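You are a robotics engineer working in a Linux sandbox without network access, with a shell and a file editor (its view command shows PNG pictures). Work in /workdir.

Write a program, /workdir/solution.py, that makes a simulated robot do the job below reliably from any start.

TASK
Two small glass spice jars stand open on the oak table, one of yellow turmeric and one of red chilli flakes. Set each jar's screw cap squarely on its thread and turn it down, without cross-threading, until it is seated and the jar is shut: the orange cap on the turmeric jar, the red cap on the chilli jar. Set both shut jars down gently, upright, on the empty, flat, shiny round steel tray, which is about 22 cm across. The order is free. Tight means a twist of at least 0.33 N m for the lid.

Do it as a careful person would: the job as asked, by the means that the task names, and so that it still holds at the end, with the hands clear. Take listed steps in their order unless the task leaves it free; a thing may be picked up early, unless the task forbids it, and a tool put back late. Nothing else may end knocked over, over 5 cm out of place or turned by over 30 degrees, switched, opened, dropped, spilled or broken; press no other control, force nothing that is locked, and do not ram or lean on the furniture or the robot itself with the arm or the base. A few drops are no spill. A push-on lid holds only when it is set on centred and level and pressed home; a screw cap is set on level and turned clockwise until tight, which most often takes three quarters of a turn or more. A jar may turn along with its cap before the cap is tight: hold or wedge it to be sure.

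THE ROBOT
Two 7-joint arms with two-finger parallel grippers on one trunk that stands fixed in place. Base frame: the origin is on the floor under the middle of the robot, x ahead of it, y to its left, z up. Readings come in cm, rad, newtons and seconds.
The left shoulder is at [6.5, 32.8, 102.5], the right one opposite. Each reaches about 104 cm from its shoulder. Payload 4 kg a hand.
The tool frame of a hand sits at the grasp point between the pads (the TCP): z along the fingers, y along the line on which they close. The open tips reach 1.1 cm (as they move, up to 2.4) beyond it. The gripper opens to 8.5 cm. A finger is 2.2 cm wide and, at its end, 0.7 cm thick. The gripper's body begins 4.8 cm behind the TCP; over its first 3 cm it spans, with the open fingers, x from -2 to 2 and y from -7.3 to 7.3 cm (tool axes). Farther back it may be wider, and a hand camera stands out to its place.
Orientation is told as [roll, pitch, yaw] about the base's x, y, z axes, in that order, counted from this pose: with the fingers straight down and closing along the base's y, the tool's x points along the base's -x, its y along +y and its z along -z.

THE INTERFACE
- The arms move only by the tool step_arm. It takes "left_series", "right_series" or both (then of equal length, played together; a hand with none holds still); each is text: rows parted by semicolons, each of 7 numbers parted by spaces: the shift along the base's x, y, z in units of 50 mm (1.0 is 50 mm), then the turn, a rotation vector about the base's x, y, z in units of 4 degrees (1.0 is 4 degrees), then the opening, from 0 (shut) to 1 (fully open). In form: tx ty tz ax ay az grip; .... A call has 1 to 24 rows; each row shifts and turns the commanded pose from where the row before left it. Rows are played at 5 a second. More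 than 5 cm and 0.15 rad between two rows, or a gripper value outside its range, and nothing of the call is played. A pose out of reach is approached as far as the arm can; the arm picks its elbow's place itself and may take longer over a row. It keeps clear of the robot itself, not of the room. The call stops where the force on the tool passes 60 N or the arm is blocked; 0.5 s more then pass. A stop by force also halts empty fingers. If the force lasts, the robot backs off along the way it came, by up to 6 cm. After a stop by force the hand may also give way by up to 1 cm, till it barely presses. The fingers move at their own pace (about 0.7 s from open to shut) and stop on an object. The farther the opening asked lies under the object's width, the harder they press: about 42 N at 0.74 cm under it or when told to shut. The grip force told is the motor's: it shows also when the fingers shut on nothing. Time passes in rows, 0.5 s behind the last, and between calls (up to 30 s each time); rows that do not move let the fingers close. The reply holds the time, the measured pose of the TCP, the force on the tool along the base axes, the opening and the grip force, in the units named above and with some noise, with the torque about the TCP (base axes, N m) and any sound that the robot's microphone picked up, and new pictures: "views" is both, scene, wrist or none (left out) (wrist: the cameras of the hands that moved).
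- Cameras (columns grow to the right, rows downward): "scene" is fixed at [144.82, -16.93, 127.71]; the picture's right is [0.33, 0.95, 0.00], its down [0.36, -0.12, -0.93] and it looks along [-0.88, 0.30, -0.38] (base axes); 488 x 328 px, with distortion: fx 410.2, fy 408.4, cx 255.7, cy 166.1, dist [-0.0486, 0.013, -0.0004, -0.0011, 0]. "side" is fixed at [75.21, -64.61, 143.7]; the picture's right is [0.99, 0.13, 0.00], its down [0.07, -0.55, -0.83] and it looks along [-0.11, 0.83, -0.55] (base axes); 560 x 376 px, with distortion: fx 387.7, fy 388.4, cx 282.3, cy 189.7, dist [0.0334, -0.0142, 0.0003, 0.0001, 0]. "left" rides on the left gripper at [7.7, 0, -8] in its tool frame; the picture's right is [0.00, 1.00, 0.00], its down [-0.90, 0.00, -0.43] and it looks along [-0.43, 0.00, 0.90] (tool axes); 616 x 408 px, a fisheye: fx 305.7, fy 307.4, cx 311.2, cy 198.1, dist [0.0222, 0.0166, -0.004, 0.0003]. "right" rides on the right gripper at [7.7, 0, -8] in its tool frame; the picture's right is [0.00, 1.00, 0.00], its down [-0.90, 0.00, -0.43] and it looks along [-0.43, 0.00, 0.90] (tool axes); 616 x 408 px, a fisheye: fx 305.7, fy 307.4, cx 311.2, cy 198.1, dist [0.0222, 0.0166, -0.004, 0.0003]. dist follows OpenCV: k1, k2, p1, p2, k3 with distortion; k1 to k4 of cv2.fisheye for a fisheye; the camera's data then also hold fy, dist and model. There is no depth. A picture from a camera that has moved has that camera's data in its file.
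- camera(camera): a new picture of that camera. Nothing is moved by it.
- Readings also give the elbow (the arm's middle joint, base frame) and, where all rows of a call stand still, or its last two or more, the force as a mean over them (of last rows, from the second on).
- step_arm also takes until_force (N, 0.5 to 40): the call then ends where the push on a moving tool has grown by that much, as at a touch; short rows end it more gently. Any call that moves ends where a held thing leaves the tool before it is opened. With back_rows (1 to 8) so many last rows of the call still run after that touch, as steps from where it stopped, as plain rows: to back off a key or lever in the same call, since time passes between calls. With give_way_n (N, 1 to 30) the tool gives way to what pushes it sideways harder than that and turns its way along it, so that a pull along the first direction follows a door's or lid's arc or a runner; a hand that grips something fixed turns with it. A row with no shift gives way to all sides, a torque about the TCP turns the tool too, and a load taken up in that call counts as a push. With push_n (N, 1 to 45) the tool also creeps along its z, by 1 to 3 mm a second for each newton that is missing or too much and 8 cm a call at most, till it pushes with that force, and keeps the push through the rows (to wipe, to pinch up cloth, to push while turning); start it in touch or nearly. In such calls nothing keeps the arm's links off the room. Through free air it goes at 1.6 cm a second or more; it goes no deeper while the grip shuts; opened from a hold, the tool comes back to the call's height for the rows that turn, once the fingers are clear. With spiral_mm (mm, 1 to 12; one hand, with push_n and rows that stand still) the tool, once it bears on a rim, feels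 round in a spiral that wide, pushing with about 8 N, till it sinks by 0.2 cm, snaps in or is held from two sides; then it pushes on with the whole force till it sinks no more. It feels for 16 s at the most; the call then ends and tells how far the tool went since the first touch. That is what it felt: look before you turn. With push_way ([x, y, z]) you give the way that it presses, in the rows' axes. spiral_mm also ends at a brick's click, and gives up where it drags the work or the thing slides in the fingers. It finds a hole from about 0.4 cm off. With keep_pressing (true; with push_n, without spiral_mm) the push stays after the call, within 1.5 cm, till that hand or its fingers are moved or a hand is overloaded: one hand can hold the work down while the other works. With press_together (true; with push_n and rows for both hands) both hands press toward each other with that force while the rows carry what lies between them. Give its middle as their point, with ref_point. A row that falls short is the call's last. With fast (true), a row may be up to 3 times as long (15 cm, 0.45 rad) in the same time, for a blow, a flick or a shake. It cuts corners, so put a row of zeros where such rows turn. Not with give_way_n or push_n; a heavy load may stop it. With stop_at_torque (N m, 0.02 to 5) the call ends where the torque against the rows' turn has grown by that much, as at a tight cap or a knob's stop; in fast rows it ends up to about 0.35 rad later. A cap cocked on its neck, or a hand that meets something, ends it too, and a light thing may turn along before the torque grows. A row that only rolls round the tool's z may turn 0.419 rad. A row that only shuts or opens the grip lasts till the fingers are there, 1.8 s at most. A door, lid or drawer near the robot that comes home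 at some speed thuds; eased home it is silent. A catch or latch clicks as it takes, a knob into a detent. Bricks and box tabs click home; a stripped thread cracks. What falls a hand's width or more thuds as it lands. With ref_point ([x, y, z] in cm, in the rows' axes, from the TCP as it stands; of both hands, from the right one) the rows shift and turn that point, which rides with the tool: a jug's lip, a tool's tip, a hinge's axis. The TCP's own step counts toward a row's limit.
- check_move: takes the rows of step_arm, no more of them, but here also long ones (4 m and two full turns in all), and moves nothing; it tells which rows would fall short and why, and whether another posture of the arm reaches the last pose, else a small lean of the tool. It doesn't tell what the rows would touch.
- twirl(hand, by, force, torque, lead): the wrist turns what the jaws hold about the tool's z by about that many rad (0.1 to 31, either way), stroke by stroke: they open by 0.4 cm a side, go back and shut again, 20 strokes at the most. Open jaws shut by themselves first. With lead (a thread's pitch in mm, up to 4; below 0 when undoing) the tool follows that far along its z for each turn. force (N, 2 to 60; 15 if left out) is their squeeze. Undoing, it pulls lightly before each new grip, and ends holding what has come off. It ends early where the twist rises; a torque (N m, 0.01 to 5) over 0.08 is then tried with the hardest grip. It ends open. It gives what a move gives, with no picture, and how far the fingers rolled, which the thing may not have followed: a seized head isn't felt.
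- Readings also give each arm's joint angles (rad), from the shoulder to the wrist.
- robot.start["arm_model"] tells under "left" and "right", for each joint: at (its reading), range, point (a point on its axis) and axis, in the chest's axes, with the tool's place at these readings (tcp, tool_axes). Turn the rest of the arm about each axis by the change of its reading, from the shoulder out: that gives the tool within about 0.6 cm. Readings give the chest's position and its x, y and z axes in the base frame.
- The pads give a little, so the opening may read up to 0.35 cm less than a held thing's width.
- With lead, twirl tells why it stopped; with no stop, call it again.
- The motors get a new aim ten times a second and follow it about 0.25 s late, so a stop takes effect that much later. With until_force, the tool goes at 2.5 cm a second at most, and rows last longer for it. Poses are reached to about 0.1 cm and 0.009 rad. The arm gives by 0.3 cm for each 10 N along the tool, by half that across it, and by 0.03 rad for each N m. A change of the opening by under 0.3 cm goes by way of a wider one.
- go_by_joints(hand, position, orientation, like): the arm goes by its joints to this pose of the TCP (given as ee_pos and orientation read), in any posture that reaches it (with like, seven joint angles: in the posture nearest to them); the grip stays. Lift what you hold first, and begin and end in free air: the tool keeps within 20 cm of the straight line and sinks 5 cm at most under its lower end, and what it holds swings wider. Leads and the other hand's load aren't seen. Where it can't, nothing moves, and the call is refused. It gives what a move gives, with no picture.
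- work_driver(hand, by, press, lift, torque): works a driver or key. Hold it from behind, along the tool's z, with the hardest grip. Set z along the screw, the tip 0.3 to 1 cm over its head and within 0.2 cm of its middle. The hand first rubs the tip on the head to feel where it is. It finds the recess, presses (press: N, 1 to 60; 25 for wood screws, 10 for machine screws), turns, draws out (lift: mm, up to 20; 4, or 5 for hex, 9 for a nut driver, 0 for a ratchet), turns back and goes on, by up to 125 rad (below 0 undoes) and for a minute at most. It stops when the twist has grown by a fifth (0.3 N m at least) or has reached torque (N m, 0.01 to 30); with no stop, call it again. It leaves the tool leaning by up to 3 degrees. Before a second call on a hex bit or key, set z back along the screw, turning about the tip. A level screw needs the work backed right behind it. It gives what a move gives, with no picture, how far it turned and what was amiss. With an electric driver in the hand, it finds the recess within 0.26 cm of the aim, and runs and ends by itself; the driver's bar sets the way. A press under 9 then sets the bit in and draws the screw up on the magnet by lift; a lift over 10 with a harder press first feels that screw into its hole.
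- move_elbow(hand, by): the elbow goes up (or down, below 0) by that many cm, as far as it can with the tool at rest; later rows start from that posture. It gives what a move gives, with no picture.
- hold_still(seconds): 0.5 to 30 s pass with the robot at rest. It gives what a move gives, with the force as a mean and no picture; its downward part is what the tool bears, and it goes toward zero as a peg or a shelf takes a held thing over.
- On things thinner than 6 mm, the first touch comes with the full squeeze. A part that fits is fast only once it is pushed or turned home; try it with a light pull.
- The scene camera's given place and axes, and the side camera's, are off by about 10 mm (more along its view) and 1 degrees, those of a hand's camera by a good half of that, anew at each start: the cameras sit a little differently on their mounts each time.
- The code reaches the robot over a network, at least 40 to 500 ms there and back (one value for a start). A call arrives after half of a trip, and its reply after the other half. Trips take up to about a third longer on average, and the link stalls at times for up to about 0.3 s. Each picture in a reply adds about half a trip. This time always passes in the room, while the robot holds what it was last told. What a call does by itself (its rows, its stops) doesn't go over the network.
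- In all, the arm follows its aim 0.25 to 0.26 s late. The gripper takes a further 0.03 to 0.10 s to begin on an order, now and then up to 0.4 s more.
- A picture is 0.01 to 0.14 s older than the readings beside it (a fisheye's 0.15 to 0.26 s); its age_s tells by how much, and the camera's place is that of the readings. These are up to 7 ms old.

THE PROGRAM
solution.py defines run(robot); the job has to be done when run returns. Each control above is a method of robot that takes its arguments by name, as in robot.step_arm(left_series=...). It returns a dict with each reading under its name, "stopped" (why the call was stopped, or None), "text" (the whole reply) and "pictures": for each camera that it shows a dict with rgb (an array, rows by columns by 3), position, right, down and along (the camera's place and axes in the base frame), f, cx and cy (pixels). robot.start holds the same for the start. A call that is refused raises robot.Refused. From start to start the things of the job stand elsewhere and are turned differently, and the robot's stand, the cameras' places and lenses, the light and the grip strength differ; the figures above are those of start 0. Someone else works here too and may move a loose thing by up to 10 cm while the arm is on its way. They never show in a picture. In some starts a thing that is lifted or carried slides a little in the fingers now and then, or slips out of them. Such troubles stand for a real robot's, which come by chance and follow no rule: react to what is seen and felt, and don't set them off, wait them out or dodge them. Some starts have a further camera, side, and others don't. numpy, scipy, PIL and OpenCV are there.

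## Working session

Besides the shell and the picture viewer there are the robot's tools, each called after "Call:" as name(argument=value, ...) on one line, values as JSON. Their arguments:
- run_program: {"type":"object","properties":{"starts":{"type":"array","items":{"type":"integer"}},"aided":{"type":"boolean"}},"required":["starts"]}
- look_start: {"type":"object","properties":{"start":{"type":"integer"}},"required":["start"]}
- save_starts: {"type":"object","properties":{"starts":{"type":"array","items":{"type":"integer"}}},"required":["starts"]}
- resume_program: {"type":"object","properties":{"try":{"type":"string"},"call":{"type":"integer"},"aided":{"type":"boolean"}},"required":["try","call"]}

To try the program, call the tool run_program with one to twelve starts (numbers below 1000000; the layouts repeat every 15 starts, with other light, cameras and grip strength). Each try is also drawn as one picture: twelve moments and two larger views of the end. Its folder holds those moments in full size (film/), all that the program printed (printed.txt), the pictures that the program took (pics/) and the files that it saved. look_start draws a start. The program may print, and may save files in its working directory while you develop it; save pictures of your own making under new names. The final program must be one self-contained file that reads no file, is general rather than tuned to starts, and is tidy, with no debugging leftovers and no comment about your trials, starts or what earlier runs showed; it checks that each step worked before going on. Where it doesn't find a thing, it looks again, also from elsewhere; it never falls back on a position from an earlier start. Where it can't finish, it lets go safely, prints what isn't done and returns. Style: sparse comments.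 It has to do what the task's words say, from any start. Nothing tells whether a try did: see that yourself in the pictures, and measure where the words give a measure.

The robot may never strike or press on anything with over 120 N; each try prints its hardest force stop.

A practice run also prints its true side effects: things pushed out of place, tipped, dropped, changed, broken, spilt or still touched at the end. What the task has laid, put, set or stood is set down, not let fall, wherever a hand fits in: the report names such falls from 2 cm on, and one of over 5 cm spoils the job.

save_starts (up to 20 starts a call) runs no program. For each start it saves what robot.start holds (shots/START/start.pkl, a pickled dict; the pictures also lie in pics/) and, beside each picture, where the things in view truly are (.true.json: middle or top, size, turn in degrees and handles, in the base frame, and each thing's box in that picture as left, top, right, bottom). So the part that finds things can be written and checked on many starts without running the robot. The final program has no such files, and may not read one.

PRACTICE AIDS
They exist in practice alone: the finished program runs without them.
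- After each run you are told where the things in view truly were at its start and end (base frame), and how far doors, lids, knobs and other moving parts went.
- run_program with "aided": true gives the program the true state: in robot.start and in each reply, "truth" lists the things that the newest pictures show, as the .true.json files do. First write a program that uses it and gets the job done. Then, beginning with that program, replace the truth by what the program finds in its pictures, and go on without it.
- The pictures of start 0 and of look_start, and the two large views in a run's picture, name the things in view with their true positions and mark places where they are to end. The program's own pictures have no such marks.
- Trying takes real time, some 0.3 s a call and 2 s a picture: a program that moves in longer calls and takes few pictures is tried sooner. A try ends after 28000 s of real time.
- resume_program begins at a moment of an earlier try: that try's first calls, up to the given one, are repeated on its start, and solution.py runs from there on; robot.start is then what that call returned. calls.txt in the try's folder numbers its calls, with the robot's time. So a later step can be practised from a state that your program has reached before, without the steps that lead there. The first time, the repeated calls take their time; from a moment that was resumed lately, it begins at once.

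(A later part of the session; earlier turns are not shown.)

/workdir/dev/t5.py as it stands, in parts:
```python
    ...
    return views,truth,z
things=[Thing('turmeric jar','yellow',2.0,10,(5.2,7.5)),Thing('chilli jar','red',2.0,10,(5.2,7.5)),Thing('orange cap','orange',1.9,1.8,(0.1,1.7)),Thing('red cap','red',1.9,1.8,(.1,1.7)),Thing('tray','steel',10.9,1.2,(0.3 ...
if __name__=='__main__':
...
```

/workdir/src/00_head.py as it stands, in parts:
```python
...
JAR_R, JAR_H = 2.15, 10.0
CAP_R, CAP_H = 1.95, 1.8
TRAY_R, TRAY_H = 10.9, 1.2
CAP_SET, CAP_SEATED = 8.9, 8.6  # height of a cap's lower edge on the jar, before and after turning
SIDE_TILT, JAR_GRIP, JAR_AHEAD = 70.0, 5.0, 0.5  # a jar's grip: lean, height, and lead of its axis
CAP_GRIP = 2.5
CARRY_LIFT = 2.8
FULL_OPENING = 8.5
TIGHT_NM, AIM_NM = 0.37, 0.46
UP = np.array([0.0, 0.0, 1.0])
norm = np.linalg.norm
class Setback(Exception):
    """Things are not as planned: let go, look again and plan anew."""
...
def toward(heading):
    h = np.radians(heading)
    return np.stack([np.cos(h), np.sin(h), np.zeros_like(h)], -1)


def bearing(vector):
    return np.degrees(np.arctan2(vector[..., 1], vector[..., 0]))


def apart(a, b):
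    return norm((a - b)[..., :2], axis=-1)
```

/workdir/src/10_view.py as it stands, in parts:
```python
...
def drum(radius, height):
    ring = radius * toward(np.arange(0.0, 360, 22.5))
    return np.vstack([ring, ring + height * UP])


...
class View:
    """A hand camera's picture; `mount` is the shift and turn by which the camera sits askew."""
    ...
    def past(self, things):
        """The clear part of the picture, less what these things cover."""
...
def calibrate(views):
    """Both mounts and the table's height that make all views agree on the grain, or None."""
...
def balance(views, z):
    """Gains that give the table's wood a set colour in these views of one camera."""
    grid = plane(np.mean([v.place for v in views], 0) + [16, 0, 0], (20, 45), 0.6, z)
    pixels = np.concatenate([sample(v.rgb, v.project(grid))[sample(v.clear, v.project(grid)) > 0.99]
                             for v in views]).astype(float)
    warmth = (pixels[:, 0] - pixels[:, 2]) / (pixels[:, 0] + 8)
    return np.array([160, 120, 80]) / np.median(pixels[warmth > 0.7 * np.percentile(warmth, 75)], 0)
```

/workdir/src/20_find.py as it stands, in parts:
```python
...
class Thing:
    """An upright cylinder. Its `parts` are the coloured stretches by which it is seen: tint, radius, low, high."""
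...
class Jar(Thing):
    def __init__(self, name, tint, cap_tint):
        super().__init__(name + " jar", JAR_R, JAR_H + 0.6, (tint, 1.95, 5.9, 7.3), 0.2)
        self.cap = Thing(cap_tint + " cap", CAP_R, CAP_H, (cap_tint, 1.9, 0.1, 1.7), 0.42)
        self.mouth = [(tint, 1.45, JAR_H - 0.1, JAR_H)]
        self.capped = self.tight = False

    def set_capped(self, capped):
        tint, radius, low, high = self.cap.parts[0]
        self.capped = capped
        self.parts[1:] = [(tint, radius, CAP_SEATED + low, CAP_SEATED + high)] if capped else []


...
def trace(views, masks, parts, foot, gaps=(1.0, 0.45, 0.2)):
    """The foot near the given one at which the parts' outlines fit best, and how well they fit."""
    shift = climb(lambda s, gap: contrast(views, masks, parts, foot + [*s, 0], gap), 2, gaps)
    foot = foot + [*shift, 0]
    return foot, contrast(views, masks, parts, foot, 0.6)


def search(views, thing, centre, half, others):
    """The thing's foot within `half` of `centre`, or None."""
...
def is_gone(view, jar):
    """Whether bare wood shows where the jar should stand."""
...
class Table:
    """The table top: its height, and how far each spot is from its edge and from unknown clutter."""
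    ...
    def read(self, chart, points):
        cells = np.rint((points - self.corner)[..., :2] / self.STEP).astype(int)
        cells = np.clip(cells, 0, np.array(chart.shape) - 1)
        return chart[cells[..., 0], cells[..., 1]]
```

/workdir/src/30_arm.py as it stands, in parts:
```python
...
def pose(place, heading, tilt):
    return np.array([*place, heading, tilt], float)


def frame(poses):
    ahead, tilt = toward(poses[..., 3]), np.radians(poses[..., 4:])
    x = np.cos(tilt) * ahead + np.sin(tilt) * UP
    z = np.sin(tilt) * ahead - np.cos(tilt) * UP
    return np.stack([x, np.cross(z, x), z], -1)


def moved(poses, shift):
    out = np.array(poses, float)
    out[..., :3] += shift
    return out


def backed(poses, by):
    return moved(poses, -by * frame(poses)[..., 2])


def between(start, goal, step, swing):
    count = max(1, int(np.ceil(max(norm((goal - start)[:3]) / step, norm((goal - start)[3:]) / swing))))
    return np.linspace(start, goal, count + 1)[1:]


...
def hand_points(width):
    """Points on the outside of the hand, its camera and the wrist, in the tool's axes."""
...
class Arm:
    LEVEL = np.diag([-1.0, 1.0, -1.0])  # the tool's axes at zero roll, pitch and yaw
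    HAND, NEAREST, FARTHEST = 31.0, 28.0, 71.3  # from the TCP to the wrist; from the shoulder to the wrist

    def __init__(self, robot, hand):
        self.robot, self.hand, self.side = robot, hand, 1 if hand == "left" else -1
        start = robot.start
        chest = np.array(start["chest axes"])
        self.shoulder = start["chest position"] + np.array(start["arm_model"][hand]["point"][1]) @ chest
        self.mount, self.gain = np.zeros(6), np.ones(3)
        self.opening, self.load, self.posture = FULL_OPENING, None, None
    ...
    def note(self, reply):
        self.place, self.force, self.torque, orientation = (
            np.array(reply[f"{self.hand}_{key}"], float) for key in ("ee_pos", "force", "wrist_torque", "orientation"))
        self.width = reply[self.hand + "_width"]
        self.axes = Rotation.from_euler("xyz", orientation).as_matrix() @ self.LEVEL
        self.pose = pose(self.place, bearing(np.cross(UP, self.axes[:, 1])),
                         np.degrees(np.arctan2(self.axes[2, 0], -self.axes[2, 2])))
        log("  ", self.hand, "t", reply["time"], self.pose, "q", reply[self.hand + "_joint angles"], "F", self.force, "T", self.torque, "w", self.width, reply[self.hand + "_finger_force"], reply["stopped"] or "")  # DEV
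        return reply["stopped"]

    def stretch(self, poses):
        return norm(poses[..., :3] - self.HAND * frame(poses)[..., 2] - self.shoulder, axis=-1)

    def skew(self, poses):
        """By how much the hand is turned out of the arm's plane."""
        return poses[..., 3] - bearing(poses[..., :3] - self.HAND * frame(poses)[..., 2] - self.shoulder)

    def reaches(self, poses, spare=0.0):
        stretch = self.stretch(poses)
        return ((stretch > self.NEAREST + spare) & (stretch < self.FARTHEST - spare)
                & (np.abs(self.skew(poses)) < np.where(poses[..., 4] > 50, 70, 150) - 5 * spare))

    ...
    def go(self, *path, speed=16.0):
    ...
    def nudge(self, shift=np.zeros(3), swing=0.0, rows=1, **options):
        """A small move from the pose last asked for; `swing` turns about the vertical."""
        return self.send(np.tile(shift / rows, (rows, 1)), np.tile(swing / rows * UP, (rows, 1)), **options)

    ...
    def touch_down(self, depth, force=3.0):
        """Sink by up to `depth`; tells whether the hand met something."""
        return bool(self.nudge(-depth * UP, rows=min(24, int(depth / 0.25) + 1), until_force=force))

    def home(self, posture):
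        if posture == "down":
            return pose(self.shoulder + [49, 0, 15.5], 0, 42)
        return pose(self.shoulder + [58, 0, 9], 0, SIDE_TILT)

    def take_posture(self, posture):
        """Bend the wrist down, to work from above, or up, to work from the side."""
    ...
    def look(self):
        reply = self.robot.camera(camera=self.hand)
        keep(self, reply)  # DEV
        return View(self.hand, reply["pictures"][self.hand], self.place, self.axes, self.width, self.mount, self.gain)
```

```bash
cd /workdir && sed -i 's/31.0, 28.0, 71.3/31.0, 28.0, 72.0/' src/30_arm.py && python3 - <<'EOF'
s=open('/workdir/src/20_find.py').read()
s=s.replace('JAR_R, JAR_H + 0.6, (tint','JAR_R, JAR_H, (tint').replace('''        self.capped = capped
''','''        self.capped, self.height = capped, CAP_SET + CAP_H if capped else JAR_H
''')
open('/workdir/src/20_find.py','w').write(s)
EOF
cat > src/40_plan.py <<'EOF'


# ---------------------------------------------------------------- planning

def jar_grip(foot, heading):
    heading = np.asarray(heading, float)
    place = foot + JAR_GRIP * UP - JAR_AHEAD * toward(heading)
    return np.concatenate([place, np.stack([heading, np.full_like(heading, SIDE_TILT)], -1)], -1)


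def cap_grip(foot, heading, tilt):
    lean = np.radians(tilt)
    height = CAP_GRIP - 2.25 * (1 - np.cos(lean)) + 1.1 * np.sin(lean)
    return backed(pose(foot + CAP_H / 2 * UP, heading, tilt), (height - CAP_H / 2) / np.cos(lean))


def over_jar(grips):
    return moved(grips, 11 * UP - 4 * toward(grips[..., 3]))


def over_cap(grips):
    return moved(grips, 6 * UP)


def cap_on_jar(foot, heading):
    return pose(foot + (CAP_SET + CAP_GRIP) * UP, heading, 0)


def mouth_sight(foot, heading):
    """The pose from which the camera looks straight down into a jar that the other hand holds."""
    return pose(foot + 22.5 * UP - 3.9 * toward(heading), heading, 23)


def placed(poses, points):
    return poses[..., None, :3] + points @ np.swapaxes(frame(poses), -1, -2)


def dense(start, path):
    return np.vstack([between(a, b, 2.0, 5.0) for a, b in zip([start, *path], path)])


def length(start, path):
    steps = np.diff([start, *path], axis=0)
    return np.sum(norm(steps[:, :3], axis=1) + 0.1 * np.abs(steps[:, 3]))


class Scene:
    """What is known of the table, and the ways and grips that it leaves open."""

    def __init__(self, robot):
        self.arms = [Arm(robot, hand) for hand in ("left", "right")]
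        self.jars = [Jar("turmeric", "yellow", "orange"), Jar("chilli", "red", "red")]
        self.tray = Thing("tray", TRAY_R, TRAY_H, ("steel", TRAY_R, 0.3, 1.1), 0.35)
        self.table = self.capper = self.holder = None

    def things(self, but=None):
        loose = self.jars + [jar.cap for jar in self.jars if not jar.capped] + [self.tray]
        return [thing for thing in loose if thing.foot is not None and thing is not but]

    def other(self, arm):
        return self.arms[arm is self.arms[0]]

    def room(self, poses, points, things, hand=None):
        """For each pose, the gap from these points of a hand to the things and to the other hand's points."""
        points = placed(poses, points)
        gap = np.full(points.shape[:-1], 5.0)
        for thing in things:
            above = points[..., 2] - thing.foot[2] - thing.height
            gap = np.minimum(gap, np.maximum(apart(points, thing.foot) - thing.radius, 2.5 * above))
        if hand is not None:
            gap = np.minimum(gap, cKDTree(hand).query(points, distance_upper_bound=5)[0])
        return gap.min(-1)

    def clutter_room(self, poses, points):
        points = placed(poses, points)
        return np.where(points[..., 2] < self.table.z + 11, self.table.read(self.table.room, points), 5).min(-1)

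    def free_spots(self, thing, gap):
        """Spots on the bare table at which the thing would stand with this gap all round."""
        cells = np.argwhere(((self.table.edge > 4.5) & (self.table.room > 5))[::8, ::8])
        spots = self.table.corner + np.column_stack([8 * Table.STEP * cells, np.zeros(len(cells))])
        for other in self.things(but=thing):
            spots = spots[apart(spots, other.foot) > other.radius + thing.radius + gap]
        return spots

    def jar_grips(self, arm, jar, feet):
        """The side grips that the arm can take and leave on the jar at these feet, and their costs."""
        offsets = np.arange(-60, 61, 10)
        grips = jar_grip(feet[:, None], bearing(feet - arm.shoulder)[:, None] + offsets).reshape(-1, 5)
        grips = grips[arm.reaches(grips, 1) & arm.reaches(over_jar(grips), 1)]
        sweep = np.stack([grips, (grips + over_jar(grips)) / 2])
        points = hand_points(FULL_OPENING)
        points = points[placed(jar_grip(np.zeros(3), 0), points)[:, 2] < 13]
        room = self.room(sweep, points, self.things(but=jar)).min(0, initial=5)
        cost = (0.12 * np.abs(arm.skew(grips)) + 5 * np.maximum(3 - room, 0) ** 2
                + 4 * np.maximum(2 - self.clutter_room(grips, points), 0) + 3 * np.maximum(arm.stretch(grips) - 66, 0))
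        return grips[room > 0.7], cost[room > 0.7]

    def best_cap_grip(self, foot, tilts, things, hand=None):
        """The roomiest grip on a cap at this foot, and its cost; or None."""
        arm = self.capper
        radial = bearing(foot - arm.shoulder)
        grips = np.array([cap_grip(foot, radial + offset, tilt) for tilt in tilts for offset in range(-120, 121, 15)])
        grips = grips[arm.reaches(grips, 0.3) & arm.reaches(over_cap(grips), 0.3)]
        if not len(grips):
            return None
        sweep = np.stack([moved(grips, rise * UP) for rise in (0, 3, 6, 9, 12)])
        room = self.room(sweep, hand_points(CAP_OPENING), things, hand).min(0)
        cost = (0.03 * np.abs(arm.skew(grips)) + 0.1 * grips[:, 4] + 2 * np.maximum(4 - room, 0) ** 2
                + 2 * np.maximum(2 - self.clutter_room(grips, hand_points(CAP_OPENING)), 0))
        best = np.where(room > 0.6, cost, np.inf).argmin()
        return (grips[best], cost[best]) if room[best] > 0.6 else None

    def hand_of(self, arm):
        return placed(arm.pose, hand_points(round(arm.width)))

    def route(self, arm, start, goal, load=None, high=True):
        """A clear path of poses, or None. A load is kept low if it can be; an empty hand goes over the jars."""
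        points, things, hand = hand_points(round(arm.width)), self.things(but=load), self.hand_of(self.other(arm))
        if isinstance(load, Jar):
            held = drum(JAR_R, load.height) + [JAR_AHEAD, 0, -JAR_GRIP]
            points = np.vstack([hand_points(4), held @ frame(pose(np.zeros(3), 0, SIDE_TILT))])
        elif load:
            points = np.vstack([hand_points(4), drum(CAP_R, CAP_H) + (CAP_GRIP - CAP_H) * UP])

        def margins(poses):
            edge = self.table.read(self.table.edge, poses[:, :3]) if load else np.inf
            return np.array([min(2.0, self.room(poses, points, things, hand).min()),
                             min(1.0, self.clutter_room(poses, points).min()), min(3.5, np.min(edge))])

        def raised(at, height):
            at = moved(at, max(self.table.z + height - at[2], 0) * UP)
            while arm.stretch(at) > arm.FARTHEST - 0.5:
                at = moved(at, 0.5 * toward(bearing(arm.shoulder - at[:3])))
            return at

        paths = []
        if load:
            vias = [(start + goal) / 2 + [x, y, 0, swing, 0] for x, y, swing in
                    itertools.product(range(-18, 19, 6), range(-18, 19, 6), (-20, 0, 20))]
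            paths = sorted([[goal]] + [[via, goal] for via in vias], key=lambda path: length(start, path))[:90]
        if high:
            paths += [[raised(start, height), raised(goal, height), goal] for height in (16, 18, 21, 24, 28)]
        needed = margins(np.array([start, goal])) - 0.3
        for path in paths:
            poses = dense(start, path)
            if arm.reaches(poses, -0.5).all() and (margins(poses) >= needed).all():
                return path
        return None

    def plan_carry(self, arm, jar, end):
        """The cheapest way for this arm to take the jar to a grip: its cost and the grip to begin with; or None."""
        grips, costs = self.jar_grips(arm, jar, jar.foot[None])
        costs = costs + 0.05 * np.abs(grips[:, 3] - end[3])
        for high, extra in ((False, 0), (True, 80)):
            for i in costs.argsort()[:3]:
                start, goal = moved(grips[i], CARRY_LIFT * UP), moved(end, CARRY_LIFT * UP)
                path = self.route(arm, start, goal, jar, high)
                if path:
                    return costs[i] + 0.3 * length(start, path) + extra, grips[i]
        return None

    def work_grips(self, jar):
        """A few grips of the holder at which the other hand could cap the jar, with their costs."""
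        spots = np.vstack([jar.foot, self.free_spots(jar, 3.0)])
        spots = spots[self.capper.stretch(np.array([cap_on_jar(s + 3 * UP, 0) for s in spots])) < Arm.FARTHEST - 1]
        spots = spots[self.holder.stretch(jar_grip(spots, bearing(spots - self.holder.shoulder))) < 66]
        grips, costs = self.jar_grips(self.holder, jar, spots)
        feet = grips[:, :3] + JAR_AHEAD * toward(grips[:, 3]) - JAR_GRIP * UP
        costs = costs + 0.2 * apart(feet, jar.foot) + 2 * np.maximum(7 - self.table.read(self.table.edge, feet), 0)
        costs += 0.2 * apart(feet, self.tray.foot) + (0 if jar.capped else 0.2 * apart(feet, jar.cap.foot))
        found = []
        for i in costs.argsort():
            if len(found) == 4 or (found and costs[i] > found[0][0] + 15):
                break
            if (any(apart(feet[i], foot) < 4 for _, _, foot in found)
                    or not self.capper.reaches(mouth_sight(feet[i], grips[i, 3]), 0.5)):
                continue
            pick = (None, 0)
            if not jar.capped:
                there = Thing("", JAR_R, JAR_H, None, 0)
                there.foot = feet[i]
                things = [there] + [thing for thing in self.things(but=jar) if thing is not jar.cap]
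                pick = apart(feet[i], jar.cap.foot) > 9 and self.best_cap_grip(
                    jar.cap.foot, [0], things, placed(grips[i], hand_points(4)))
            if pick:
                found.append((costs[i] + pick[1], grips[i], feet[i]))
        return found

    def plan_work(self, jar):
        """Where to cap the jar and which arm brings it there: cost, arm, its first and last grip, holder's grip."""
        plans = []
        for cost, hold, foot in self.work_grips(jar):
            carry = self.plan_carry(self.holder, jar, hold)
            if carry:
                plans.append((cost + carry[0], self.holder, carry[1], hold, hold))
            ends, costs = self.jar_grips(self.capper, jar, foot[None])
            if len(ends) and not (carry and carry[0] < 35):
                end = ends[costs.argmin()]
                carry = self.plan_carry(self.capper, jar, end)
                if carry:
                    plans.append((cost + costs.min() + carry[0] + 20, self.capper, carry[1], end, hold))
        return min(plans, key=lambda plan: plan[0], default=None)

    def tray_grips(self, arm, jar):
        """Grips that stand the jar on the tray, best first; the first jar leaves the near side to the second."""
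        ring = [radius * toward(np.arange(0.0, 360, 30)) for radius in (3.0, 5.2)]
        grips, costs = self.jar_grips(arm, jar, self.tray.foot + np.vstack(ring))
        offsets = grips[:, :3] - self.tray.foot
        if any(self.is_served(other) for other in self.jars if other is not jar):
            costs = costs + 0.5 * norm(offsets[:, :2], axis=1)
        else:
            costs = costs - 2 * offsets @ toward(bearing(self.tray.foot - arm.shoulder) + 65 * arm.side)
        return grips[costs.argsort()]

    def is_served(self, jar):
        return bool(jar.tight and jar.foot is not None and self.tray.foot is not None
                    and apart(jar.foot, self.tray.foot) < TRAY_R - JAR_R - 1.5)
EOF
sed -i 's/^CAP_GRIP = 2.5$/CAP_GRIP, CAP_OPENING = 2.5, 6.0/' src/00_head.py
cat > src/50_job.py <<'EOF'


# ---------------------------------------------------------------- the job

# Poses for looking round, from the left shoulder; the right arm takes their mirror images.
ROUNDS = [[(49, 0, 15.5, 0, 42), (52, -16.5, 12.5, -20, 42), (54, -11.5, 5.5, -65, 20), (57, -5.5, 5.5, 50, 15)],
          [(66, -3, 12, 10, 45), (62, -24, 12, -35, 40), (45, -20, 16, 20, 30), (52, 8, 12, 25, 35)]]


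class Job(Scene):
    def look_round(self, arm, poses):
        if arm.posture != "down":
            arm.take_posture("down")
        views = []
        for x, y, z, heading, tilt in poses:
            arm.go(pose(arm.shoulder + [x, y * arm.side, z], heading * arm.side, tilt))
            views.append(arm.look())
        arm.go(arm.home("down"))
        return views

    def survey(self):
        """Find everything anew; the first time, also the table's height and how the cameras sit."""
        views, z = [], self.table.z if self.table else None
        for thing in self.things():
            thing.foot = None
        for poses in ROUNDS:
            for arm in self.arms:
                views += self.look_round(arm, poses)
            if z is None:
                fit = calibrate(views)
                if fit is None:
                    continue
                mounts, z = fit
                for arm in self.arms:
                    own = [view for view in views if view.hand == arm.hand]
                    arm.mount, arm.gain = mounts[arm.hand], balance(own, z)
                    for view in own:
                        view.gain = arm.gain
                log("calibrated", z, mounts)  # DEV
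            centre = np.append(np.mean([arm.shoulder[:2] for arm in self.arms], 0) + [74, 0], z)
            wanted = self.jars + [jar.cap for jar in self.jars if not jar.capped] + [self.tray]
            for thing in wanted:
                thing.foot = search(views, thing, centre, (36, 66), [t for t in self.things(thing) if t is not self.tray])
                log("found", thing.name, thing.foot)  # DEV
            self.table = Table(views, centre, (36, 66), self.things())
            if len(self.things()) == len(wanted):
                break
        if self.table is None or self.tray.foot is None:
            raise Setback("the tray was not found")
        self.holder, self.capper = sorted(self.arms, key=lambda arm: apart(arm.shoulder, self.tray.foot))

    def relocate(self, thing, views, reach=0.0):
        """Correct the thing's place from fresh views, looking as far as `reach` if it has gone; gives the change."""
        others = [other for other in self.things(thing) if other in self.jars]
        for jar in others:
            if any(is_gone(view, jar) for view in views):
                raise Setback(f"the {jar.name} has been moved")
        foot, fit = trace(views, [view.past(others) for view in views], thing.parts, thing.foot)
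        log("relocate", thing.name, foot, "change", foot - thing.foot, "fit %.2f" % fit)  # DEV
        if fit < max(thing.least_fit, 0.3) or apart(foot, thing.foot) > 2.0:
            foot = search(views, thing, thing.foot, (reach, reach), others) if reach else None
        if foot is None:
            raise Setback(f"the {thing.name} is not where it was")
        change, thing.foot = foot - thing.foot, foot
        return change

    def travel(self, arm, goal):
        path = self.route(arm, arm.pose, goal, arm.load)
        if path is None:
            raise Setback(f"the {arm.hand} hand has no clear way")
        arm.go(*path, speed=10.0 if arm.load else 16.0)

    def let_go(self, arm):
        """Open the hand and raise it clear of what it held."""
        arm.load = None
        if arm.place[2] < self.table.z + 15:
            side = arm.posture == "side"
            arm.grip(FULL_OPENING if side else CAP_OPENING)
            arm.go(over_jar(arm.pose) if side else over_cap(arm.pose), speed=8.0)

    def go_home(self, arm, posture=None):
        self.let_go(arm)
        self.travel(arm, arm.home(arm.posture))
        if posture not in (None, arm.posture):
            arm.take_posture(posture)

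    def close_on(self, arm, thing):
        arm.grip(0.0)
        if abs(arm.width - 2 * thing.radius) > 0.45:
            raise Setback(f"the {arm.hand} hand has not got the {thing.name}")

    def take_jar(self, arm, jar, heading):
        tag("take_jar", jar.name)  # DEV
        if arm.posture != "side":
            self.go_home(arm, "side")
        arm.grip(FULL_OPENING)
        self.travel(arm, over_jar(jar_grip(jar.foot, heading)))
        self.relocate(jar, [arm.look()])
        grip = jar_grip(jar.foot, heading)
        arm.go(grip + 0.6 * (over_jar(grip) - grip), speed=8.0)
        self.relocate(jar, [arm.look()])
        arm.go(jar_grip(jar.foot, heading), speed=6.0)
        self.close_on(arm, jar)

    def carry(self, arm, thing, end):
        """Take the gripped thing to where this grip would hold it, low over the table, and set it down."""
        tag("carry", thing.name)  # DEV
        arm.look()  # DEV
        arm.load = thing
        arm.go(moved(arm.pose, CARRY_LIFT * UP), speed=5.0)
        arm.look()  # DEV
        self.travel(arm, moved(end, CARRY_LIFT * UP))
        arm.look()  # DEV
        self.set_down(arm, end)

    def set_down(self, arm, end):
        arm.go(moved(end, 1.0 * UP), speed=5.0)
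        if not arm.touch_down(2.0):
            raise Setback(f"the {arm.load.name} did not touch down")
        log("touched at", arm.place[2] - end[2])  # DEV
        arm.look()  # DEV
        arm.load.foot = np.append((end[:3] + JAR_AHEAD * toward(end[3]))[:2], self.table.z)
        arm.load = None

    def take_cap(self, cap, tilts):
        tag("take_cap", cap.name)  # DEV
        arm = self.capper
        arm.grip(CAP_OPENING)
        for _ in range(4):
            pick = self.best_cap_grip(cap.foot, tilts, self.things(but=cap), self.hand_of(self.holder))
            if pick is None:
                break
            self.travel(arm, over_cap(pick[0]))
            if norm(self.relocate(cap, [arm.look()], reach=13)) > 0.8:
                continue
            arm.go(cap_grip(cap.foot, *pick[0][3:]), speed=5.0)
            arm.look()  # DEV
            self.close_on(arm, cap)
            return
        raise Setback(f"the {cap.name} cannot be gripped")

    def bring_cap_near(self, cap):
        """Shift a cap that can be gripped only by a leaning hand to where an upright hand can take it."""
        arm = self.capper
        self.take_cap(cap, (15, 30))
        spots = self.free_spots(cap, 2.5)
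        spots = spots[arm.reaches(np.array([over_cap(cap_grip(spot, 0, 0)) for spot in spots]), 1.5)]
        ends = np.array([cap_grip(spot, *arm.pose[3:]) for spot in spots])
        room = self.room(ends, hand_points(CAP_OPENING), self.things(but=cap))
        crowding = sum(np.maximum(12 - apart(spots, jar.foot), 0) for jar in self.jars if jar.foot is not None)
        best = (apart(spots, cap.foot) + 2 * crowding + 20 * np.maximum(2 - room, 0)).argmin()
        self.carry(arm, cap, ends[best])
        cap.foot = spots[best]
        self.go_home(arm)

    def find_mouth(self, jar):
        tag("find_mouth", jar.name)  # DEV
        heading = self.holder.pose[3]
        self.capper.grip(CAP_OPENING)
        self.travel(self.capper, mouth_sight(jar.foot, heading))
        view = self.capper.look()
        self.holder.look()  # DEV
        foot, fit = trace([view], [view.clear], jar.mouth, jar.foot, (0.6, 0.3, 0.15))
        log("mouth", foot, "change", foot - jar.foot, "fit %.2f" % fit)  # DEV
        ahead = toward(heading)
        jar.foot = np.append((self.holder.place + ahead * ((foot - self.holder.place) @ ahead))[:2], self.table.z)

    def put_cap_on(self, jar):
        arm, cap = self.capper, jar.cap
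        self.find_mouth(jar)
        self.take_cap(cap, [0])
        tag("put_cap_on", cap.name)  # DEV
        arm.look()  # DEV
        arm.load = cap
        arm.go(over_cap(arm.pose), speed=8.0)
        seat = cap_on_jar(jar.foot, self.holder.pose[3])
        self.travel(arm, moved(seat, 2.4 * UP))
        arm.look()  # DEV
        self.holder.look()  # DEV
        arm.go(moved(seat, 1.7 * UP), speed=4.0)
        arm.touch_down(2.4, 4.0)
        log("cap height", arm.place[2] - seat[2])  # DEV
        if arm.place[2] > seat[2] + 0.4:
            arm.nudge(rows=5, push_n=8, spiral_mm=6)
            log("cap height after spiral", arm.place[2] - seat[2])  # DEV
        self.holder.look()  # DEV
        arm.load = None
        jar.set_capped(True)

    def yield_shift(self):
        """The shift that eases side forces on the cap and keeps a light push on it."""
        force = self.capper.force
        return np.clip(np.array([0.015, 0.015, 0.03]) * (force - 3 * UP), -0.12, 0.12)

    def tighten(self, jar):
        """Turn the cap in short strokes, which keep the hand off the holder's camera, until the twist is high."""
        tag("tighten", jar.name)  # DEV
        arm, middle = self.capper, self.holder.pose[3]
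        turned = 0.0
        while turned < 620:
            twist = (arm.torque[2] - self.holder_torque()) / 2
            log("turned %.0f twist %.2f" % (turned, twist))  # DEV
            if twist > AIM_NM - 0.03:
                break
            left = arm.pose[3] - (middle - 35)
            if left < 2:
                arm.grip(2 * CAP_R + 1.0)
                arm.nudge(swing=middle + 35 - arm.pose[3], rows=5)
                self.close_on(arm, jar.cap)
                continue
            swing = min(left, 17.6 if twist < 0.07 else max(2.0, 30 * (AIM_NM - twist)))
            arm.nudge(self.yield_shift(), -swing, rows=int(swing / 6) + 1)
            turned += swing
        jar.tight = twist > TIGHT_NM
        print(jar.name, "turned %.0f twist %.2f" % (turned, twist))  # DEV
        arm.grip(CAP_OPENING)
        self.holder.look()  # DEV

    def holder_torque(self):
        self.holder.note(self.capper.reply)
        return self.holder.torque[2]

    def serve(self, arm, jar):
        """Stand the gripped jar on the tray."""
        tag("serve", jar.name)  # DEV
        arm.look()  # DEV
        arm.load = jar
        arm.go(moved(arm.pose, CARRY_LIFT * UP), speed=5.0)
        for _ in range(3):
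            ends = self.tray_grips(arm, jar)[:8]
            end = next((end for high in (False, True) for end in ends
                        if self.route(arm, arm.pose, moved(end, CARRY_LIFT * UP), jar, high)), None)
            if end is None:
                raise Setback("there is no way to the tray")
            self.travel(arm, moved(end, CARRY_LIFT * UP))
            jar.foot = end[:3] + JAR_AHEAD * toward(end[3]) - JAR_GRIP * UP
            if norm(self.relocate(self.tray, [arm.look()], reach=13)) < 1.0:
                break
        self.set_down(arm, end)
        self.let_go(arm)
        self.relocate(jar, [arm.look()])
        self.go_home(arm)

    def next_jar(self):
        """Take the jar that is easiest now through all its steps."""
        waiting = [jar for jar in self.jars if jar.foot is not None and not self.is_served(jar)
                   and (jar.capped or jar.cap.foot is not None)]
        for jar in waiting:
            if not jar.capped and not self.capper.reaches(over_cap(cap_grip(jar.cap.foot, 0, 0)), 0.6):
                self.bring_cap_near(jar.cap)
        plans = [(self.plan_work(jar), jar) for jar in waiting]
        log("plans", [(jar.name, plan and (plan[0], plan[1].hand, *plan[2:])) for plan, jar in plans])  # DEV
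        plans = [(plan, jar) for plan, jar in plans if plan]
        if not plans:
            raise Setback("no jar can be worked on")
        (_, arm, start, end, hold), jar = min(
            plans, key=lambda pair: pair[0][0] + apart(pair[1].foot, self.holder.shoulder))
        self.take_jar(arm, jar, start[3])
        if norm(start - end) > 1:
            self.carry(arm, jar, end)
            arm.grip(2 * JAR_R + 1.0)
        if arm is self.capper:
            self.go_home(arm, "down")
            self.take_jar(self.holder, jar, hold[3])
        else:
            self.close_on(arm, jar)
        if not jar.capped:
            self.put_cap_on(jar)
        self.tighten(jar)
        self.go_home(self.capper)
        self.serve(self.holder, jar)

    def work(self):
        for _ in range(4):
            try:
                self.survey()
                while not all(self.is_served(jar) for jar in self.jars):
                    self.next_jar()
                return
            except Setback as why:
                print("Trying again:", why)
                log("SETBACK", why)  # DEV
                for arm in (self.capper, self.holder):
                    self.go_home(arm)


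def run(robot):
    job = Job(robot)
    try:  # DEV
        job.work()
    finally:  # DEV
        dump()  # DEV
EOF
python3 - <<'EOF'
s=open('/workdir/src/30_arm.py').read()
s=s.replace('''        self.width = reply[self.hand + "_width"]
''','''        self.reply, self.width = reply, reply[self.hand + "_width"]
''')
open('/workdir/src/30_arm.py','w').write(s)
EOF
cat > src/05_dev.py <<'EOF'
import pickle, time  # DEV
np.set_printoptions(precision=2, suppress=True, linewidth=250)  # DEV
LOG, SHOTS, TAG, QUIET = [], [], [""], [False]  # DEV
def log(*a): LOG.append(" ".join(str(x) for x in a))  # DEV
def tag(*a): TAG[0] = " ".join(a); log("==", *a, "cpu %.0f" % time.process_time())  # DEV
def keep(arm, reply):  # DEV
    truth = [(t["name"], t["centre"], t["yaw"], t["tilt"]) for t in reply.get("truth", []) if "jar" in t["name"] or "lid" in t["name"]]  # DEV
    SHOTS.append(dict(tag=TAG[0], hand=arm.hand, pic=reply["pictures"][arm.hand], place=arm.place, axes=arm.axes, width=arm.width, mount=arm.mount, gain=arm.gain, truth=truth))  # DEV
    log("   shot", len(SHOTS) - 1, arm.hand, truth)  # DEV
def dump():  # DEV
    open("log.txt", "w").write("\n".join(LOG) + "\n")  # DEV
    pickle.dump(SHOTS, open("shots.pkl", "wb"))  # DEV
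EOF
cat > dev/build.py <<'EOF'
import glob,sys,re
src=''.join(open(f).read() for f in sorted(glob.glob('/workdir/src/*.py')))
if len(sys.argv)>1 and sys.argv[1]=='final':
    src=''.join(l for l in src.splitlines(True) if not l.rstrip().endswith('# DEV'))
open('/workdir/solution.py','w').write(src)
compile(src,'solution.py','exec')
print(len(src.splitlines()),'lines')
EOF
cat > dev/fake.py <<'EOF'
# planner check without the robot, on the saved survey views
exec(open('/workdir/solution.py').read())
import sys
cal=pickle.load(open('/workdir/dev/cal011.pkl','rb'))
class R: pass
def make(s):
    r=R(); r.start=pickle.load(open(f'/workdir/shots/{s}/start.pkl','rb'))
    job=Job(r); d=f'runs/011_start{s}'
    S=pickle.load(open(d+'/shots.pkl','rb')); mounts,z=cal[d]
    views=[View(x['cam'],x['pic'],*x['pose'],8.5,mounts[x['cam']],None) for x in S]
    for arm in job.arms:
        own=[v for v in views if v.hand==arm.hand]; g=balance(own,z)
        for v in own: v.gain=g
        arm.pose=arm.home('down'); arm.place=arm.pose[:3]
    centre=np.array([80,0,z])
    for thing in job.jars+[j.cap for j in job.jars]+[job.tray]:
        thing.foot=search(views,thing,centre,(36,66),job.things(thing))
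    job.table=Table(views,centre,(36,66),job.things())
    job.capper,job.holder=job.arms
    return job
if __name__=='__main__':
  for s in map(int,sys.argv[1:]):
    t0=time.time(); job=make(s); print(s,[(t.name,t.foot[:2]) for t in job.things()],'%.1f'%(time.time()-t0))
    for jar in job.jars:
        t0=time.time(); p=job.plan_work(jar)
        print('   ',jar.name,p and (round(p[0],1),p[1].hand,*p[2:]),job.capper.reaches(over_cap(cap_grip(jar.cap.foot,0,0)),0.6),'%.1f'%(time.time()-t0))
EOF
python3 dev/build.py && python3 dev/fake.py 0 1 2 3 5 6 7 8 10 11 13 14
```

```text
1103 lines
0 [('turmeric jar', array([69.03, 40.45])), ('chilli jar', array([89.69, 18.44])), ('orange cap', array([67.86, 20.02])), ('red cap', array([67.83,  6.01])), ('tray', array([79.03, -9.74]))] 3.8
    turmeric jar (np.float64(21.4), 'right', array([68.71, 40.06, 90.08, 49.65, 70.  ]), array([63.69, 37.61, 90.08, 51.05, 70.  ]), array([63.69, 37.61, 90.08, 51.05, 70.  ])) True 0.5
    chilli jar (np.float64(33.3), 'right', array([89.26, 18.17, 90.08, 31.89, 70.  ]), array([67.65, 27.65, 90.08, 44.87, 70.  ]), array([67.65, 27.65, 90.08, 44.87, 70.  ])) True 0.2
1 [('turmeric jar', array([72.77, 30.61])), ('chilli jar', array([94.39,  1.02])), ('orange cap', array([68.15, 15.08])), ('red cap', array([68.15,  1.  ])), ('tray', array([ 72.08, -17.58]))] 3.7
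    turmeric jar (np.float64(29.0), 'right', array([72.41, 30.27, 90.11, 43.93, 70.  ]), array([67.66, 31.64, 90.11, 46.68, 70.  ]), array([67.66, 31.64, 90.11, 46.68, 70.  ])) True 0.5
    chilli jar None False 0.3
2 [('turmeric jar', array([78.95, 47.07])), ('chilli jar', array([87.64,  1.2 ])), ('orange cap', array([68.13, 25.05])), ('red cap', array([68.13, 11.05])), ('tray', array([ 66.61, -10.93]))] 3.4
    turmeric jar (np.float64(60.3), 'left', array([78.46, 46.98, 90.1 , 10.63, 70.  ]), array([65.52, 39.86, 90.1 , 16.33, 70.  ]), array([65.68, 39.61, 90.1 , 50.9 , 70.  ])) True 0.5
    chilli jar (np.float64(33.3), 'right', array([87.18,  1.01, 90.1 , 23.06, 70.  ]), array([69.59, 31.71, 90.1 , 35.78, 70.  ]), array([69.59, 31.71, 90.1 , 35.78, 70.  ])) True 0.2
3 [('turmeric jar', array([79.5 , 25.77])), ('chilli jar', array([81.33,  2.93])), ('orange cap', array([62.96, 20.09])), ('red cap', array([63.  ,  6.03])), ('tray', array([ 62.25, -15.33]))] 3.4
    turmeric jar (np.float64(26.5), 'right', array([79.12, 25.46, 90.12, 38.93, 70.  ]), array([57.62, 11.67, 90.12, 41.26, 70.  ]), array([57.62, 11.67, 90.12, 41.26, 70.  ])) True 1.2
    chilli jar (np.float64(30.1), 'right', array([80.88,  2.71, 90.12, 25.86, 70.  ]), array([63.66, 27.64, 90.12, 46.74, 70.  ]), array([63.66, 27.64, 90.12, 46.74, 70.  ])) True 0.5
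5 [('turmeric jar', array([75.44, 42.04])), ('chilli jar', array([73.8 , 11.09])), ('orange cap', array([67.86, 24.85])), ('red cap', array([67.87, 10.88])), ('tray', array([69.7 , -7.48]))] 3.1
    turmeric jar (np.float64(58.0), 'left', array([74.94, 41.98, 90.13,  7.15, 70.  ]), array([65.52, 39.86, 90.13, 16.35, 70.  ]), array([65.68, 39.61, 90.13, 50.91, 70.  ])) True 0.6
    chilli jar (np.float64(24.7), 'right', array([73.39, 10.82, 90.13, 33.42, 70.  ]), array([67.66, 31.64, 90.13, 46.7 , 70.  ]), array([67.66, 31.64, 90.13, 46.7 , 70.  ])) True 0.2
6 [('turmeric jar', array([58.72, 31.44])), ('chilli jar', array([74.37, 15.2 ])), ('orange cap', array([62.82, 24.99])), ('red cap', array([62.89, 11.  ])), ('tray', array([ 63.63, -12.69]))] 3.6
    turmeric jar (np.float64(22.6), 'right', array([58.4 , 31.05, 90.08, 51.07, 70.  ]), array([59.59,  3.71, 90.08, 34.89, 70.  ]), array([59.59,  3.71, 90.08, 34.89, 70.  ])) True 0.8
    chilli jar (np.float64(136.2), 'right', array([73.97, 14.91, 90.08, 35.55, 70.  ]), array([57.6 , 45.7 , 90.08, 36.95, 70.  ]), array([57.6 , 45.7 , 90.08, 36.95, 70.  ])) True 3.3
7 [('turmeric jar', array([62.02, 23.63])), ('chilli jar', array([77.7 , 23.18])), ('orange cap', array([67.96, 14.82])), ('red cap', array([67.96,  0.88])), ('tray', array([ 66.23, -31.36]))] 3.6
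    turmeric jar (np.float64(29.2), 'right', array([61.67, 23.28, 90.21, 45.6 , 70.  ]), array([63.66, 27.64, 90.21, 46.71, 70.  ]), array([63.66, 27.64, 90.21, 46.71, 70.  ])) True 0.4
    chilli jar None False 0.1
8 [('turmeric jar', array([64.02, 27.88])), ('chilli jar', array([66.95,  4.03])), ('orange cap', array([73.12, 25.02])), ('red cap', array([73.1 , 11.04])), ('tray', array([ 79.1 , -16.61]))] 2.8
    turmeric jar (np.float64(28.0), 'right', array([63.67, 27.52, 90.05, 46.7 , 70.  ]), array([63.67, 27.52, 90.05, 46.7 , 70.  ]), array([63.67, 27.52, 90.05, 46.7 , 70.  ])) False 0.1
    chilli jar None False 0.0
10 [('turmeric jar', array([93.2 ,  2.26])), ('chilli jar', array([ 86.78, -17.96])), ('orange cap', array([68.05, 20.15])), ('red cap', array([68.02,  6.12])), ('tray', array([ 67.14, -16.57]))] 3.3
    turmeric jar (np.float64(27.6), 'right', array([92.74,  2.07, 90.06, 22.28, 70.  ]), array([61.58,  1.73, 90.06, 32.32, 70.  ]), array([61.58,  1.73, 90.06, 32.32, 70.  ])) True 0.4
    chilli jar (np.float64(40.0), 'right', array([ 86.29, -18.06,  90.06,  10.89,  70.  ]), array([63.65, 25.64, 90.06, 45.67, 70.  ]), array([63.65, 25.64, 90.06, 45.67, 70.  ])) True 0.2
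11 [('turmeric jar', array([79.1, 26.3])), ('chilli jar', array([67.44, 23.95])), ('orange cap', array([63.09, 14.96])), ('red cap', array([63.11,  0.92])), ('tray', array([ 74.91, -19.02]))] 3.5
    turmeric jar None True 0.2
    chilli jar (np.float64(18.1), 'right', array([67.07, 23.6 , 90.1 , 43.13, 70.  ]), array([63.64, 21.65, 90.1 , 43.8 , 70.  ]), array([63.64, 21.65, 90.1 , 43.8 , 70.  ])) True 0.2
13 [('turmeric jar', array([87.04, 27.53])), ('chilli jar', array([87.8 ,  7.77])), ('orange cap', array([73.14, 20.2 ])), ('red cap', array([73.11,  6.16])), ('tray', array([ 77.58, -10.24]))] 2.9
    turmeric jar (np.float64(46.3), 'left', array([86.54, 27.56, 89.98, -3.66, 70.  ]), array([ 67.53,  12.16,  89.98, -18.57,  70.  ]), array([67.6 , 11.7 , 89.98, 36.37, 70.  ])) True 0.2
    chilli jar None False 0.1
14 [('turmeric jar', array([86.81, 14.39])), ('chilli jar', array([80.03, 23.08])), ('orange cap', array([68.11, 15.15])), ('red cap', array([68.1 ,  1.12])), ('tray', array([ 69.98, -32.27]))] 3.7
    turmeric jar (np.float64(37.6), 'right', array([86.44, 14.07, 90.01, 40.7 , 70.  ]), array([61.6 ,  7.7 , 90.01, 36.64, 70.  ]), array([61.6 ,  7.7 , 90.01, 36.64, 70.  ])) True 0.7
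    chilli jar None False 0.5
```

Call:
run_program(starts=[3], aided=true)

```text
start 3: the program ran to its end; ended at 629 s after 293 calls; force stops 0; side effects: dabba lid was pushed out of place; picture: runs/012_start3/film.png
truly, at the start (base frame, cm): turmeric jar middle [79.6, 25.7, 90.0], turned 112.0 degrees; chilli jar middle [81.3, 2.9, 90.0], turned 70.0 degrees; masala box lid middle [62.2, -15.4, 85.6], turned 171.0 degrees; lid middle [63.0, 6.0, 85.9], turned -90.0 degrees; lid middle [63.0, 20.0, 85.9], turned -90.0 degrees
truly, at the end (base frame, cm): turmeric jar middle [62.7, -18.0, 90.0], turned 72.0 degrees; chilli jar middle [68.4, -31.2, 90.2], turned 80.0 degrees; masala box lid middle [63.0, -31.1, 85.6], turned -168.0 degrees; lid middle [68.4, -31.2, 94.7], turned 71.0 degrees; lid middle [62.7, -18.0, 94.5], turned 22.0 degrees; wooden tikki presser middle [88.0, -33.5, 90.8], turned -90.0 degrees
chilli jar turned 263 twist 0.48
turmeric jar turned 263 twist 0.44
Trying again: the chilli jar has been moved
Trying again: no jar can be worked on
Trying again: no jar can be worked on
Trying again: no jar can be worked on
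```

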